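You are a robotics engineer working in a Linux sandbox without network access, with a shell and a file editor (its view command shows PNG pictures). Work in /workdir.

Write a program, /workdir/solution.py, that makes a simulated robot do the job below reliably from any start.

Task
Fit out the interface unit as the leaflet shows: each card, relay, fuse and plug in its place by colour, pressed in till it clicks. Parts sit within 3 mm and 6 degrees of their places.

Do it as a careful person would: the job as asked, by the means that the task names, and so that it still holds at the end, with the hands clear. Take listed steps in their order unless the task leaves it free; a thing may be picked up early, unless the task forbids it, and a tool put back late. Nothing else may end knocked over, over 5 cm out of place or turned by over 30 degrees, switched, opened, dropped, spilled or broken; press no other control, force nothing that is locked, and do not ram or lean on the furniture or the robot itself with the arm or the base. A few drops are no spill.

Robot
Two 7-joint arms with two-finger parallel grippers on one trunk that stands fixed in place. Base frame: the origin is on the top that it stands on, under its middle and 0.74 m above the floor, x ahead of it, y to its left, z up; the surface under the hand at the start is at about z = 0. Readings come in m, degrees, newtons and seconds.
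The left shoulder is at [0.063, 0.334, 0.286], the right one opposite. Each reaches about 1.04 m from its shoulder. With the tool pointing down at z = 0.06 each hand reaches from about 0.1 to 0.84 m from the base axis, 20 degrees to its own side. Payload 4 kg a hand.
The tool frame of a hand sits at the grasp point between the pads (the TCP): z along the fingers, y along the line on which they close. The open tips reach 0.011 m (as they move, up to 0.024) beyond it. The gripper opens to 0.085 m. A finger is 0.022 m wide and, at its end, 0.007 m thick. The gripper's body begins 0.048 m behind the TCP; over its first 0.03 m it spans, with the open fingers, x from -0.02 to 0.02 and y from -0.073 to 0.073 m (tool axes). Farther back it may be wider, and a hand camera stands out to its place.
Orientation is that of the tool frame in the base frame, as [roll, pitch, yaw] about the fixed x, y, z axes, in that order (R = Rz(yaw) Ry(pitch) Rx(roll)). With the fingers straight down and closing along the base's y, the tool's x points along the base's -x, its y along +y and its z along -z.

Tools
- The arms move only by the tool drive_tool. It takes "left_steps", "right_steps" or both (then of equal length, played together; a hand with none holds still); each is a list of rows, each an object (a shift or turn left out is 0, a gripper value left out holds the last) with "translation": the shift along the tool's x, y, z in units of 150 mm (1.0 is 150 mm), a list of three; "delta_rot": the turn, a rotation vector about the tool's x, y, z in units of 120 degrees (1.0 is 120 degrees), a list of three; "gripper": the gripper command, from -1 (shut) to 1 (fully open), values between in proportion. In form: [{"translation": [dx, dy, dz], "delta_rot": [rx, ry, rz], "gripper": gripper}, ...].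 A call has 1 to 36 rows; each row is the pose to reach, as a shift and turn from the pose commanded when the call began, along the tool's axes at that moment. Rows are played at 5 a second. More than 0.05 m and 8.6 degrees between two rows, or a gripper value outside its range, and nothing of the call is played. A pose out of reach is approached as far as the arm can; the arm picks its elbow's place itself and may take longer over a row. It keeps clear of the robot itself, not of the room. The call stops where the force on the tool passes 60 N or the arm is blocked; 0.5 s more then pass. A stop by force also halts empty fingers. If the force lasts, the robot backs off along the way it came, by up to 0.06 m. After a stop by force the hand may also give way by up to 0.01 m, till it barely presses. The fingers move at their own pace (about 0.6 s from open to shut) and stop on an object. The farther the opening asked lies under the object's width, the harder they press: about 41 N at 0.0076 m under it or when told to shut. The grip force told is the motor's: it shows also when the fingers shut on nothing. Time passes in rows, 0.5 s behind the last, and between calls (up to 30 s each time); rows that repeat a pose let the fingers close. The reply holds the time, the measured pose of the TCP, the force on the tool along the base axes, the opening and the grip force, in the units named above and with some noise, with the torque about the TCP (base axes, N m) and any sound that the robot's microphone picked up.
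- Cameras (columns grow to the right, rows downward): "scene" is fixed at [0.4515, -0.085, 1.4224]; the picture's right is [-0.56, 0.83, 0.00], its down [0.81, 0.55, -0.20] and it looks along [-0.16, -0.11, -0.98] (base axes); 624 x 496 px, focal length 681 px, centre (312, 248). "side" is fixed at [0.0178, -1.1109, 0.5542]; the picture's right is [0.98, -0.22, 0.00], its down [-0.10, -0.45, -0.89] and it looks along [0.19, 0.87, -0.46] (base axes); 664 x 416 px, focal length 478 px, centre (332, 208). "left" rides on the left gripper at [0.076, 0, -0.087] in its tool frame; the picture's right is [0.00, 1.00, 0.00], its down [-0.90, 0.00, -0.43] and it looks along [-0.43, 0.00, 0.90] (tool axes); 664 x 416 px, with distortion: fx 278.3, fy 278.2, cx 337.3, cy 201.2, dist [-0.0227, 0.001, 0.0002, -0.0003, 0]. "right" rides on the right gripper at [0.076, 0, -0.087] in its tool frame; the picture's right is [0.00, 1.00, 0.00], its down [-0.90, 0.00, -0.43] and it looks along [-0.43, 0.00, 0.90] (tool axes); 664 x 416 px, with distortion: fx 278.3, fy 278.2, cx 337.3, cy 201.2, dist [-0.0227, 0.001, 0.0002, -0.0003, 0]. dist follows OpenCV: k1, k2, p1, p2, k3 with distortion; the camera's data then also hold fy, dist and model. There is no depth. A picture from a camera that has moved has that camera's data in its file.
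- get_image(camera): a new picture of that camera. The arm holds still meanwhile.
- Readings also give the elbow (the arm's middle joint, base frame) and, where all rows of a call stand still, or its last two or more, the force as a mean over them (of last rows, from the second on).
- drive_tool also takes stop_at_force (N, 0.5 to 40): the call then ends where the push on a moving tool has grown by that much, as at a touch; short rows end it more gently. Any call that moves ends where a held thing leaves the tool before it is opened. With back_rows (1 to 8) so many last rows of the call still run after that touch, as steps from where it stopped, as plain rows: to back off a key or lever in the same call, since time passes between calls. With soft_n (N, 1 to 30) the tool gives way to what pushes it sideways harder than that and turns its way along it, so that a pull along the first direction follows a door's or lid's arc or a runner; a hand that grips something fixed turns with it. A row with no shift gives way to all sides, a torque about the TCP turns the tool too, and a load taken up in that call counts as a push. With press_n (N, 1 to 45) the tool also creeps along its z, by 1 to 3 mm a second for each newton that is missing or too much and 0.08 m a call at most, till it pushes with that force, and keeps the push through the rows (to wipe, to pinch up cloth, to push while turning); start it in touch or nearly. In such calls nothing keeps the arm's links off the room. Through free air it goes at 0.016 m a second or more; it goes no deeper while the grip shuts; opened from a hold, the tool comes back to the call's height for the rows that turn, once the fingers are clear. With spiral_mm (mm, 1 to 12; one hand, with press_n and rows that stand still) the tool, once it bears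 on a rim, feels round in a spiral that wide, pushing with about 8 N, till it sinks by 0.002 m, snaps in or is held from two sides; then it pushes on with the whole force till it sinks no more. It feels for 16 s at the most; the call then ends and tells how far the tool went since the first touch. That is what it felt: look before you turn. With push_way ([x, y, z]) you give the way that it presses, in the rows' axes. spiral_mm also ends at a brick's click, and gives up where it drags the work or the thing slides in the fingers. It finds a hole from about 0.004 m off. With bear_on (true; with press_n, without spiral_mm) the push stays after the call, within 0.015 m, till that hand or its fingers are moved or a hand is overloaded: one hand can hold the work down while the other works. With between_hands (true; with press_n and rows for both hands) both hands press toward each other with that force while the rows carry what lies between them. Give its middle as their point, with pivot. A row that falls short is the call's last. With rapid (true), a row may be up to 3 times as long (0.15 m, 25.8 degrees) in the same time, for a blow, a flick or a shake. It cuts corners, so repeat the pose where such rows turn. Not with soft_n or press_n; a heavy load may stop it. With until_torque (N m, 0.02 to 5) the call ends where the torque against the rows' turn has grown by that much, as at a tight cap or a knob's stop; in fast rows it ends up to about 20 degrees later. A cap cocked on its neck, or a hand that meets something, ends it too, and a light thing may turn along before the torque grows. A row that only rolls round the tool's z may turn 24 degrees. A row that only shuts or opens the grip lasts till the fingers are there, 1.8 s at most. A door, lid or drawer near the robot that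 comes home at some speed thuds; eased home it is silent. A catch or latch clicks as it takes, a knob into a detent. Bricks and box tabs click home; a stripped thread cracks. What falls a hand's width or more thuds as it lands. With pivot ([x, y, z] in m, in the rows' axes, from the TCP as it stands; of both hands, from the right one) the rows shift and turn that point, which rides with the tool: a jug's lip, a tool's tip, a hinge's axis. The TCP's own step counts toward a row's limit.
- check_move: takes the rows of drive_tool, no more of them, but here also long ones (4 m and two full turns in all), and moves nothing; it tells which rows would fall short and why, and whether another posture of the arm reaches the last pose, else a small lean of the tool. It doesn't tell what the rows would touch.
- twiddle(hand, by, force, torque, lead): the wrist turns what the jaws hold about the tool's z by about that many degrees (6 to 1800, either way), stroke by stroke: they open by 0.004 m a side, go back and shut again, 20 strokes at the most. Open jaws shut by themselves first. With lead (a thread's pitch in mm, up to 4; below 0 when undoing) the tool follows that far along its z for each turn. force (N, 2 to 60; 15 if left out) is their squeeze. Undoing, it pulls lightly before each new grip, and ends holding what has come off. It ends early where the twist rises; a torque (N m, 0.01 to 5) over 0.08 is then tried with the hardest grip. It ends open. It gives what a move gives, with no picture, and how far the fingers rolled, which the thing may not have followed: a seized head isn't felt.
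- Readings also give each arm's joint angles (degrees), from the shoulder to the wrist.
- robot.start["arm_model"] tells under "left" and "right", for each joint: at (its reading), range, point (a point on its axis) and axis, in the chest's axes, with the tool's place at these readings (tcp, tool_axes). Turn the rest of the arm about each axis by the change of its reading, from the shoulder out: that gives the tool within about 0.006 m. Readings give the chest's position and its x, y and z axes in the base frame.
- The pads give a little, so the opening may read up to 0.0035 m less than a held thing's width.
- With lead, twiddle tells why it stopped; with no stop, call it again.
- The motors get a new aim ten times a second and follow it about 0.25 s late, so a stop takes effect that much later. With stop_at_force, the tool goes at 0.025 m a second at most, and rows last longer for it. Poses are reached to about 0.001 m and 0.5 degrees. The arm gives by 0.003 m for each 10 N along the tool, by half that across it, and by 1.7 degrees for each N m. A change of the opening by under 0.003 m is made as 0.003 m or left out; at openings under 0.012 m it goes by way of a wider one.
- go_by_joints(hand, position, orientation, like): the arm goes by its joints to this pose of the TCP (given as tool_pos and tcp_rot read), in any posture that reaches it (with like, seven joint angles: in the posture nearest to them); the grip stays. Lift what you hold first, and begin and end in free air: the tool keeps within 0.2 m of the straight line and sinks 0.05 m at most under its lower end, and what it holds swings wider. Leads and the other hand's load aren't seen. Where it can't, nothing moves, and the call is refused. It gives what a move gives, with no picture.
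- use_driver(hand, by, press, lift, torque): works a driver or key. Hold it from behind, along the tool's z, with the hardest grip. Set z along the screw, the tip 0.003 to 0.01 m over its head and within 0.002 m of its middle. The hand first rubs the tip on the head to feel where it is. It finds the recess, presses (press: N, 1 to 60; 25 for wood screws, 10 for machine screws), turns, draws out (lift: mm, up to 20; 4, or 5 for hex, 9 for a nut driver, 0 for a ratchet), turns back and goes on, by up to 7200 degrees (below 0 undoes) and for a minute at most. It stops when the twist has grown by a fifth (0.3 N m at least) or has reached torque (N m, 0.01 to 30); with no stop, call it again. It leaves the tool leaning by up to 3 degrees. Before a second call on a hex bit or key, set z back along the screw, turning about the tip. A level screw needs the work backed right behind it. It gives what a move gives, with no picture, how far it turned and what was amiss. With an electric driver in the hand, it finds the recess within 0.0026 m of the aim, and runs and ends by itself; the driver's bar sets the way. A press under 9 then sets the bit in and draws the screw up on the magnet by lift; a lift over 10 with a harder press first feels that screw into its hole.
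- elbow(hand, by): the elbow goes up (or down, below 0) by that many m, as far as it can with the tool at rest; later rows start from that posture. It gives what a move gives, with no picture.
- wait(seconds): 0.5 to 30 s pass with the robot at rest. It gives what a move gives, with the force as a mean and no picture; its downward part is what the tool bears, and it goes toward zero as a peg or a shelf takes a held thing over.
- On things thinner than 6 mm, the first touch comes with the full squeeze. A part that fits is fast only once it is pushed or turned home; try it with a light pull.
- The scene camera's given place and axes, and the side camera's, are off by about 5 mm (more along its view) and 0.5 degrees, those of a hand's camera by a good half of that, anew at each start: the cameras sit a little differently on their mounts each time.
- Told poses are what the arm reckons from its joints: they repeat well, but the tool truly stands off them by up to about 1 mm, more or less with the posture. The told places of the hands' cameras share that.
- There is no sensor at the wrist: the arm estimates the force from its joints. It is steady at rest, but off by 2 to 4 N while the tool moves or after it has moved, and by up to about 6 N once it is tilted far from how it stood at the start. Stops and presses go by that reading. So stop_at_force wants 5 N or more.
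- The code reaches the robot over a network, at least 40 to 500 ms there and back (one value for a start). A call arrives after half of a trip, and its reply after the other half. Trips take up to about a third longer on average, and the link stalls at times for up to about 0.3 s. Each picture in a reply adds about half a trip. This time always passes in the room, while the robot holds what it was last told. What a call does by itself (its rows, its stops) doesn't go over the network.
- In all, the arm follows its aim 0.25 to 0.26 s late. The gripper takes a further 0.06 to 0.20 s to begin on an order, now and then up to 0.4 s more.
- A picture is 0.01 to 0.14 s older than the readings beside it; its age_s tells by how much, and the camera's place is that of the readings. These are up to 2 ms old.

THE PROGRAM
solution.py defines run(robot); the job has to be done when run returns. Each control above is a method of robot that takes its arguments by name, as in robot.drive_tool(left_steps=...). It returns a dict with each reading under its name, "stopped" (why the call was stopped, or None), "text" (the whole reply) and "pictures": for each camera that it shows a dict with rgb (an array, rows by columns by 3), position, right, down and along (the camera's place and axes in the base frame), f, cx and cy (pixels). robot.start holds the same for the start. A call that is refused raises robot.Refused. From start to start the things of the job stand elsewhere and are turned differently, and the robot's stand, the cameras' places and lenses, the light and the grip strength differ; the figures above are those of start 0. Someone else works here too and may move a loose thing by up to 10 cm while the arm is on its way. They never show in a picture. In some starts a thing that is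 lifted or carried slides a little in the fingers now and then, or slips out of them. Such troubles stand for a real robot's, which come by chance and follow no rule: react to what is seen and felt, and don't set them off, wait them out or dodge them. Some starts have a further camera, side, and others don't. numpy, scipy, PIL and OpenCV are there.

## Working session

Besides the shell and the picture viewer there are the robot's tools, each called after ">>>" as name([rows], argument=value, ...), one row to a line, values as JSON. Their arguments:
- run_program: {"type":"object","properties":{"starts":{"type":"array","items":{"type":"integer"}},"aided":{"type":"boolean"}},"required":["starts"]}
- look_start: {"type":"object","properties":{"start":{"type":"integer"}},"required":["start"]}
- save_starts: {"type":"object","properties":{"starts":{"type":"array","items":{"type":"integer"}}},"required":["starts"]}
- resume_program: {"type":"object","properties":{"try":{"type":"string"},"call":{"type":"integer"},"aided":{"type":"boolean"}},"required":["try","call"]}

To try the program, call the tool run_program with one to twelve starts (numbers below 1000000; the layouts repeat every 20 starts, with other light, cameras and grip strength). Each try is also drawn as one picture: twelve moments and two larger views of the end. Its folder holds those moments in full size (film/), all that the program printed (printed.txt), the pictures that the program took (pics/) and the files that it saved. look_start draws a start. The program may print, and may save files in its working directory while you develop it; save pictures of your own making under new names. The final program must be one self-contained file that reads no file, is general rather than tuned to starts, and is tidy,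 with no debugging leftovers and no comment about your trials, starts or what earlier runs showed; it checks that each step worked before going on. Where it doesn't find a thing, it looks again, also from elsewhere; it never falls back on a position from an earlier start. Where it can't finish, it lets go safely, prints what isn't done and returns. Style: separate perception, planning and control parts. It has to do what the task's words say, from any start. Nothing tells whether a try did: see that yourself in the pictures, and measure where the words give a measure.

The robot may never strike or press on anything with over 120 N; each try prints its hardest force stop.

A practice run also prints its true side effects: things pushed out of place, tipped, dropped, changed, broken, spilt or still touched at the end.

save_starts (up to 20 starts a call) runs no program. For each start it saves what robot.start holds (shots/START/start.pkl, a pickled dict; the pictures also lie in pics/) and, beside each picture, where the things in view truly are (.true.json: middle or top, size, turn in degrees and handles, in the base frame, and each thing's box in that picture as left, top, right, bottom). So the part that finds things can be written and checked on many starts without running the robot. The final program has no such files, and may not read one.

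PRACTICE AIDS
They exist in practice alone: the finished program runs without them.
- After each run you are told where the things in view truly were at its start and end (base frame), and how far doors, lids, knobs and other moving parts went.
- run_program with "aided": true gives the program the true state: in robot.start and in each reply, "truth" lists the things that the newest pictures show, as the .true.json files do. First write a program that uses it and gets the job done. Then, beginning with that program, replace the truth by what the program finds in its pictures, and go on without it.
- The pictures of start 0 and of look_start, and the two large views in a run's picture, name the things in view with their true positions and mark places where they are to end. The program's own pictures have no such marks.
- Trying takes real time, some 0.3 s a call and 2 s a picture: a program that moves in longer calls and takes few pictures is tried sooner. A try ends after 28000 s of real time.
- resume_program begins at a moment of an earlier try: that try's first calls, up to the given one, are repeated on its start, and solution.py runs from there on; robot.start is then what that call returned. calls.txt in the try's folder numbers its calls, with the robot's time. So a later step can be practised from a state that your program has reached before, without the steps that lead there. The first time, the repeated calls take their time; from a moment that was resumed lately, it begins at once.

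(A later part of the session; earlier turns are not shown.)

View /workdir/view/a.png

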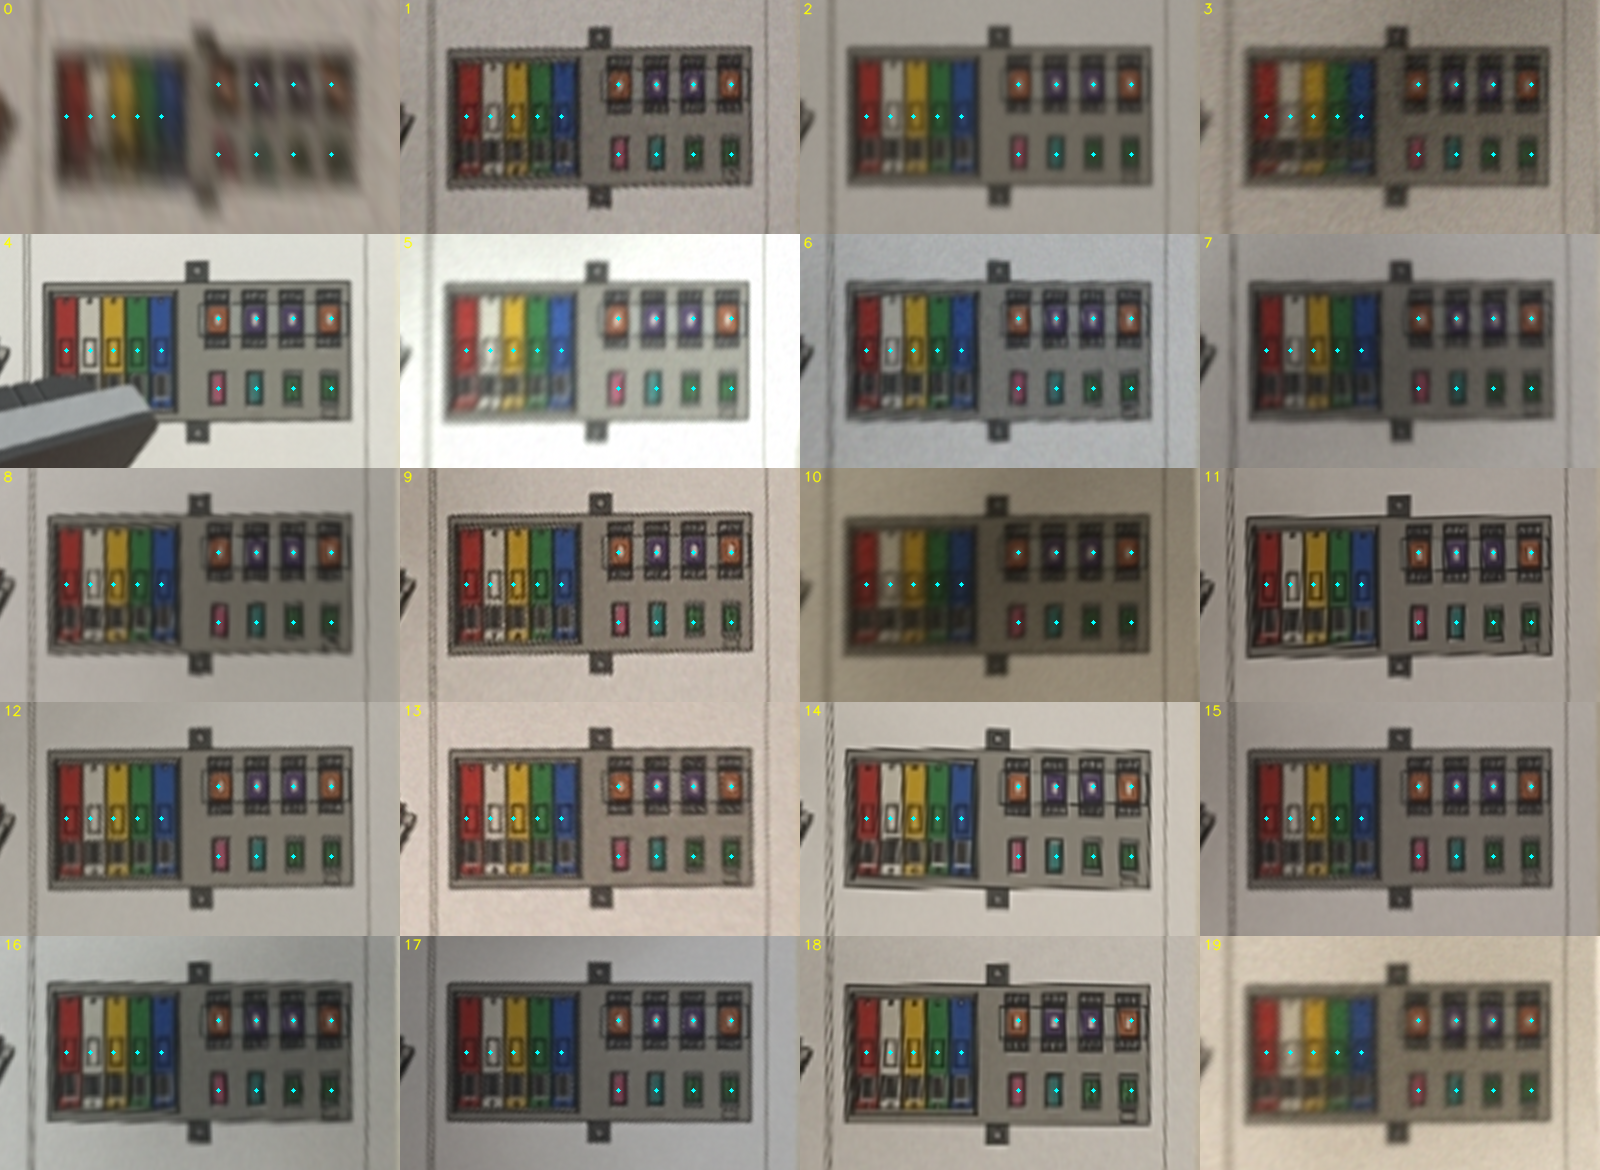

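```bash
cd /workdir && cat dev/exp4.py | cut -c1-260; cat runs/007_start2/printed.txt | cut -c1-420 | head -70
```

```text
def go(a, p, R, like=None):
    kw = {} if like is None else {'like': like}
    r = a.robot.go_by_joints(hand=a.hand, position=list(map(float, p)), orientation=list(Rot.from_matrix(R).as_euler('xyz', degrees=True)), **kw)
    a.take(r); print(a.hand, 'go', np.round(p, 3), np.round((a.p - p) * 1000, 1), a.q, r['stopped'], r['clock']); return r
def extra(r):
    return {k: v for k, v in r.items() if not k.startswith(('left_', 'right_', 'chest', 'left j', 'right j')) and k not in ('text', 'truth', 'pictures')}
def press(a, n, spiral=None, rows=3):
    kw = {'spiral_mm': spiral} if spiral else {}
    p0 = a.p.copy()
    r = a.robot.drive_tool(**{a.hand + '_steps': [{}] * rows}, press_n=n, push_way=list(a.R.T @ [0, 0, -1]), **kw); a.take(r)
    print('PRESS', n, spiral, np.round((a.p - p0) * 1000, 1), a.f, a.w, extra(r))
def fine(a, p, R):
    for i in range(3): a.move(p, R, hold=1)
def U(x, y, z): return np.array([319.35 + y, 18.9 - x, z]) / 1000
def run(robot):
    L, R = Arm(robot, 'left'), Arm(robot, 'right')
    R.move([0.42, -0.4, 0.3], DOWN)
    for (cx, cy), slot, off in (((0.258, 0.3555), 0, [0, 0, 0]), ((0.250, 0.276), 1, [0.001, 0.002, 0])):
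        T = Rz(-6 + 90) @ DOWN
        go(L, np.array([cx, cy, 0.3]), T); L.grip(0.045)
        L.move([cx, cy, 0.16], T); L.pic(f'c{slot}a'); L.move([cx, cy, 0.1315], T, hold=2); L.grip(0); L.pic(f'c{slot}b')
        L.move([cx, cy, 0.26], T, step=0.02); L.pic(f'c{slot}c')
        T = Rz(90) @ DOWN; p = U(-92 + (slot - 2) * 25.4, 0, 245) + off
        L.move(p + [0, 0, 0.015], T); fine(L, p, T); L.pic(f'c{slot}d')
        for z in (0.2, 0.15): print(extra(L.move([p[0], p[1], z], T, step=0.005, stop_at_force=10)))
        for n in (10, 20, 30, 40): press(L, n, rows=10)
        L.move(L.p + [0, 0, 0.008]); L.pic(f'c{slot}e')
        L.grip(0.045); L.move(L.p + [0, 0, 0.12]); L.pic(f'c{slot}f')
    L.move([0.35, 0.4, 0.3])
    # a standing relay, 1 mm off
    T = Rz(90) @ DOWN; p = np.array([0.332, -0.299, 0.055])
    go(R, p + [0, 0, 0.15], T); R.grip(0.045); R.move(p, T, hold=2); R.grip(0); R.move(p + [0, 0, 0.08], T)
    p = U(20, 34, 32 + 47 + 2) + [0.001, 0.001, 0]
    R.move(p + [0, 0, 0.05], T); fine(R, p, T); R.pic('r0'); press(R, 15, 3); press(R, 25); press(R, 35); R.pic('r1')
    R.grip(0.045); R.move(R.p + [0, 0, 0.15]); R.pic('r2')
    # the lying teal fuse: blade towards +x
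    u = np.array([-np.cos(np.radians(1)), -np.sin(np.radians(1)), 0]); n = np.array([0, 0, 1.]); al = np.radians(50)
    z = -np.cos(al) * n - np.sin(al) * u; x = np.sin(al) * n - np.cos(al) * u; T = np.c_[x, np.cross(z, x), z]
    print(robot.check_move(right_steps=R.rows([0.2, -0.238, 0.03], T, 0.1, 20))['text'])
    # the lying pink fuse: yaw 40
    u = -np.array([np.cos(np.radians(40)), np.sin(np.radians(40)), 0]); print(u)
    print(robot.check_move(right_steps=R.rows([0.205, -0.428, 0.03], T, 0.1, 20))['text'])
    # the lying relay
    u = np.array([np.cos(np.radians(60)), np.sin(np.radians(60)), 0])
    z = -np.cos(al) * n - np.sin(al) * u; x = np.sin(al) * n - np.cos(al) * u; T = np.c_[x, np.cross(z, x), z]
    c = np.array([0.428, -0.26, 0.0105])
    p = c + u * 0.004 - z * 0.023 + x * 0.011; p[2] = 0.003 + 0.023 * np.cos(al) + 0.011 * np.sin(al)
    go(R, p + [-0.1, 0, 0.25], T); R.move(p - z * 0.06, T); R.pic('l0'); R.move(p, T, step=0.01, hold=2, stop_at_force=10); R.grip(0); R.pic('l1')
    inhand_R = R.R.T @ np.c_[n, np.cross(u, n), u]; inhand_p = R.R.T @ (c - u * 0.022 - R.p)
    R.move(p + [-0.08, 0, 0.13], T); R.pic('l2')
    Tp = Rz(-90); T = Tp @ inhand_R.T; p = U(140, 34, 34) - T @ inhand_p
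    go(R, p + [0, 0, 0.15], T); fine(R, p, T); R.pic('l3'); press(R, 15, 3); press(R, 25); press(R, 35); R.pic('l4')
    R.grip(0.045); R.move(R.p - T[:, 2] * 0.08); R.pic('l5')
right move [ 0.42 -0.4   0.3 ] err [-0.7 -0.8 -0.5] rot 0.36 F [-0.3  0.  -0.5] w 0.0852 stop None [] t 1.5
left go [0.258 0.356 0.3  ] [0.  0.1 0. ] [-15.1, -14.4, -5.3, 119.7, -1.4, 74.3, 106.2] None 4.3
left grip 0.045 -> 0.0451 0.1
left move [0.258  0.3555 0.16  ] err [-0.6 -0.6 -0.1] rot 0.22 F [ 0.8 -0.3 -0.3] w 0.0451 stop None [] t 7.4
left move [0.258  0.3555 0.1315] err [-0.3 -0.2  0.5] rot 0.14 F [1.2 0.2 1.2] w 0.0451 stop None [] t 9.3
left grip 0 -> 0.03 37.0
left move [0.258  0.3555 0.26  ] err [ 0.   0.  -0.5] rot 0.22 F [ 0.2  0.6 -0.1] w 0.03 stop None [] t 13.9
left move [0.3194 0.1617 0.26  ] err [1.3 1.2 0.1] rot 0.25 F [-1.7 -0.4 -0.9] w 0.03 stop None [] t 17.2
left move [0.3194 0.1617 0.245 ] err [-0.4 -0.5 -0.3] rot 0.41 F [-0.5  0.9  0. ] w 0.03 stop None [] t 18.4
left move [0.3194 0.1617 0.245 ] err [ 0.3 -0.3 -0.6] rot 0.17 F [-0.2  0.1  0.1] w 0.03 stop None [] t 20.4
left move [0.3194 0.1617 0.245 ] err [ 0.4 -0.2  0.2] rot 0.24 F [0.  0.2 0.2] w 0.03 stop None [] t 21.6
left move [0.3194 0.1617 0.2   ] err [ 0.  -1.3  0.7] rot 0.32 F [ 1.9 -2.1  0.9] w 0.03 stop None [] t 24.9
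{'stopped': None, 'clock': 24.9}
left move [0.3194 0.1617 0.15  ] err [-0.2  1.2  0.3] rot 0.3 F [4.1 0.3 5.4] w 0.03 stop None [] t 28.1
{'stopped': None, 'clock': 28.1}
PRESS 10 None [-0.1  0.  -1.9] [3.6 0.5 6.7] 0.03 {'stopped': None, 'clock': 30.9}
PRESS 20 None [ 0.  -0.2 -2.9] [ 1.4  1.6 17.8] 0.03 {'stopped': None, 'clock': 33.7}
PRESS 30 None [ 0.9  0.3 -3.3] [-0.2  2.9 29.2] 0.03 {'stopped': None, 'clock': 36.5, 'heard': 'snap'}
PRESS 40 None [ 0.  -0.1  0. ] [-2.1  4.3 39.8] 0.03 {'stopped': None, 'clock': 39.3}
left move [0.32   0.1629 0.1502] err [-0.1  0.  -8. ] rot 0.0 F [ 1.5  1.4 18.6] w 0.03 stop None [] t 40.3
left grip 0.045 -> 0.0451 0.1
left move [0.3198 0.1631 0.2622] err [-1.3  0.3 -6.3] rot 0.22 F [ 0.5  0.5 -1.4] w 0.0449 stop None [] t 44.0
left go [0.25  0.276 0.3  ] [ 0.  -0.1  0. ] [8.1, -14.4, -5.4, 119.8, -1.3, 74.6, 82.7] None 47.0
left grip 0.045 -> 0.0449 0.0
left move [0.25  0.276 0.16 ] err [ 0.1 -0.5  0.9] rot 0.2 F [-1.  -0.2  0.9] w 0.0449 stop None [] t 49.6
left move [0.25   0.276  0.1315] err [-0.2  0.4 -0.8] rot 0.28 F [0.1 0.8 1. ] w 0.0449 stop None [] t 51.6
left grip 0 -> 0.03 36.7
left move [0.25  0.276 0.26 ] err [-0.1  0.4  0.4] rot 0.42 F [ 1.3  1.2 -0.5] w 0.03 stop None [] t 56.2
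left move [0.3204 0.1383 0.26  ] err [ 0.6 -1.  -0.1] rot 0.73 F [-0.5  1.2  2.8] w 0.03 stop None [] t 58.3
left move [0.3204 0.1383 0.245 ] err [ 0.6 -2.7 13.6] rot 0.36 F [-3.5 -0.9 33.5] w 0.03 stop None [] t 59.5
left move [0.3204 0.1383 0.245 ] err [-0.1 -1.1 -6.8] rot 1.24 F [-3.9 -4.4 16.9] w 0.03 stop None [] t 60.8
left move [0.3204 0.1383 0.245 ] err [-0.1  1.  -6.2] rot 0.32 F [-1.2 -5.6  3.4] w 0.03 stop None [] t 62.0
left move [0.3204 0.1383 0.2   ] err [ 0.   0.3 38.7] rot 0.28 F [-1.3 -0.2  2.1] w 0.03 stop stopped in row 3 (left hand): the force on the tool changed by as much as was asked; the commanded pose now lies on the row's line, as far along as the tool got [] t 63.8
{'stopped': "stopped in row 3 (left hand): the force on the tool changed by as much as was asked; the commanded pose now lies on the row's line, as far along as the tool got", 'clock': 63.8, 'stopped in row 3 (left hand)': "the force on the tool changed by as much as was asked; the commanded pose now lies on the row's line, as far along as the tool got"}
left move [0.3204 0.1383 0.15  ] err [-0.1 -0.2 88.6] rot 0.14 F [-1.8  0.4  1.8] w 0.03 stop stopped in row 2 (left hand): the force on the tool changed by as much as was asked; the commanded pose now lies on the row's line, as far along as the tool got [] t 65.1
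{'stopped': "stopped in row 2 (left hand): the force on the tool changed by as much as was asked; the commanded pose now lies on the row's line, as far along as the tool got", 'clock': 65.1, 'stopped in row 2 (left hand)': "the force on the tool changed by as much as was asked; the commanded pose now lies on the row's line, as far along as the tool got"}
PRESS 10 None [ 0.1 -0.2  0. ] [-2.5 -0.2  8.2] 0.03 {'stopped': None, 'clock': 67.9}
PRESS 20 None [ 0.6 -1.  -0.3] [-3.4 -0.5 19. ] 0.03 {'stopped': None, 'clock': 70.8}
PRESS 30 None [ 1.1 -1.3 -0.6] [-2.6 -1.9 26.7] 0.03 {'stopped': None, 'clock': 73.6}
PRESS 40 None [ 0.7 -2.1 -0.5] [-3.9 -3.8 40.1] 0.03 {'stopped': None, 'clock': 76.4}
left move [0.3228 0.1335 0.2452] err [ 0.1  1.2 -7.9] rot 0.24 F [-0.9 -3.8 22.5] w 0.03 stop None [] t 77.4
left grip 0.045 -> 0.0451 0.1
left move [0.3232 0.1346 0.3576] err [-3.2  2.9 -9.9] rot 0.81 F [-0.5  0.2 -0.3] w 0.0451 stop None [] t 81.6
left move [0.35 0.4  0.3 ] err [ 0.3  0.3 -0.3] rot 0.14 F [ 0.2  1.6 -0.8] w 0.0451 stop None [] t 84.5
right go [ 0.332 -0.299  0.205] [0.3 0.3 0.2] [-115.0, -54.3, -64.7, 122.7, -47.1, 88.5, -24.5] None 94.8
right grip 0.045 -> 0.0451 0.2
right move [ 0.332 -0.299  0.055] err [-0.5  0.1 -0.3] rot 0.17 F [-1.1 -2.4  1.1] w 0.0451 stop None [] t 98.3
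right grip 0 -> 0.0281 36.9
right move [ 0.332 -0.299  0.135] err [ 0.2 -0.1  0. ] rot 0.2 F [-0.3 -0.9 -3.2] w 0.0281 stop None [] t 101.6
right move [ 3.544e-01 -1.000e-04  1.310e-01] err [ 0.6 -0.4  0.5] rot 0.32 F [ 0.8  0.1 -1.7] w 0.0281 stop None [] t 104.8
right move [ 3.544e-01 -1.000e-04  8.100e-02] err [ 0.5  0.9 -0.3] rot 0.22 F [-0.4 -0.8 -0.9] w 0.0281 stop None [] t 107.0
right move [ 3.544e-01 -1.000e-04  8.100e-02] err [-0.1 -0.5  0.6] rot 0.37 F [-1.6 -0.8 -1. ] w 0.0281 stop None [] t 108.2
right move [ 3.544e-01 -1.000e-04  8.100e-02] err [-0.5  0.2  0.1] rot 0.22 F [-2.7 -0.8 -0.4] w 0.0281 stop None [] t 109.4
PRESS 15 3 [ 1.6  0.6 -5.2] [-1.9 -1.2 -0.6] 0.0281 {'stopped': 'stopped in row 3 (right hand): it sank and bears again, or is held from two sides; the commanded pose is now the measured one', 'clock': 120.6, 'the right tool went since the first touch': [0.0008, 0.0016, -0.0029], 'stopped in row 3 (right hand)': 'it sank and bears again, or is held from two sides; the commanded pose is now the measured one'}
PRESS 25 None [-0.3 -0.2 -3.6] [-6.8 -5.5 21.3] 0.0281 {'stopped': None, 'clock': 122.0, 'heard': 'snap'}
PRESS 35 None [-0.1 -0.1 -0.3] [-10.1  -7.7  33.6] 0.0281 {'stopped': None, 'clock': 123.4}
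right grip 0.045 -> 0.0449 0.0
right move [3.550e-01 3.000e-04 2.222e-01] err [  1.    1.  -16.4] rot 0.32 F [ 0.3 -0.9 -1.8] w 0.0449 stop None [] t 127.6
right hand would fall short: row 4, 5, 6 (row 4: joint 4 at its end (1 is at the shoulder); short by 0.005 m and 1.0 degrees; no clear posture reaches the last pose from here; it does with the tool turned by [-13.0, -21.0, -16.0] degrees about the base axes)
[-0.76604444 -0.64278761 -0.        ]
right hand would fall short: row 3, 4, 5, 6 (row 3: joint 4 at its end (1 is at the shoulder); short by 0.006 m and 1.0 degrees; no clear posture reaches the last pose from here; it does with the tool turned by [19.0, 0.0, 23.0] degrees about the base axes)
right go [ 0.335 -0.247  0.276] [ 0.   0.2 -0.2] [-108.3, -50.1, -107.9, 89.0, -3.6, 99.2, -115.7] None 132.7
right move [ 0.4583 -0.2076  0.0648] err [ 0.2 -0.2 -0.1] rot 0.17 F [-1.3  0.1  1.5] w 0.0449 stop None [] t 134.9
right move [ 0.4353 -0.2474  0.0262] err [-0.8 -0.7  0.8] rot 0.17 F [0.3 0.4 1.7] w 0.0449 stop None [] t 139.0
right grip 0 -> 0.0281 36.4
right move [ 0.3553 -0.2474  0.1562] err [0.1 0.8 0.2] rot 0.27 F [0.1 0.1 0.6] w 0.0281 stop None [] t 142.5
right go [ 0.353 -0.138  0.22 ] [0.5 0.1 0.6] [-132.7, -24.2, -112.0, 125.9, -60.3, 78.8, -36.0] None 148.6
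right move [ 0.353  -0.1378  0.0698] err [-0.3  0.2  0.5] rot 0.06 F [ 1.1 -1.1  2. ] w 0.0281 stop None [] t 150.4
right move [ 0.353  -0.1378  0.0698] err [-0.3  0.2  0.5] rot 0.06 F [ 1.3 -0.6  2. ] w 0.0281 stop None [] t 151.6
right move [ 0.353  -0.1378  0.0698] err [-0.3  0.1  0.4] rot 0.21 F [ 1.  -0.9  4.3] w 0.0281 stop None [] t 152.8
```

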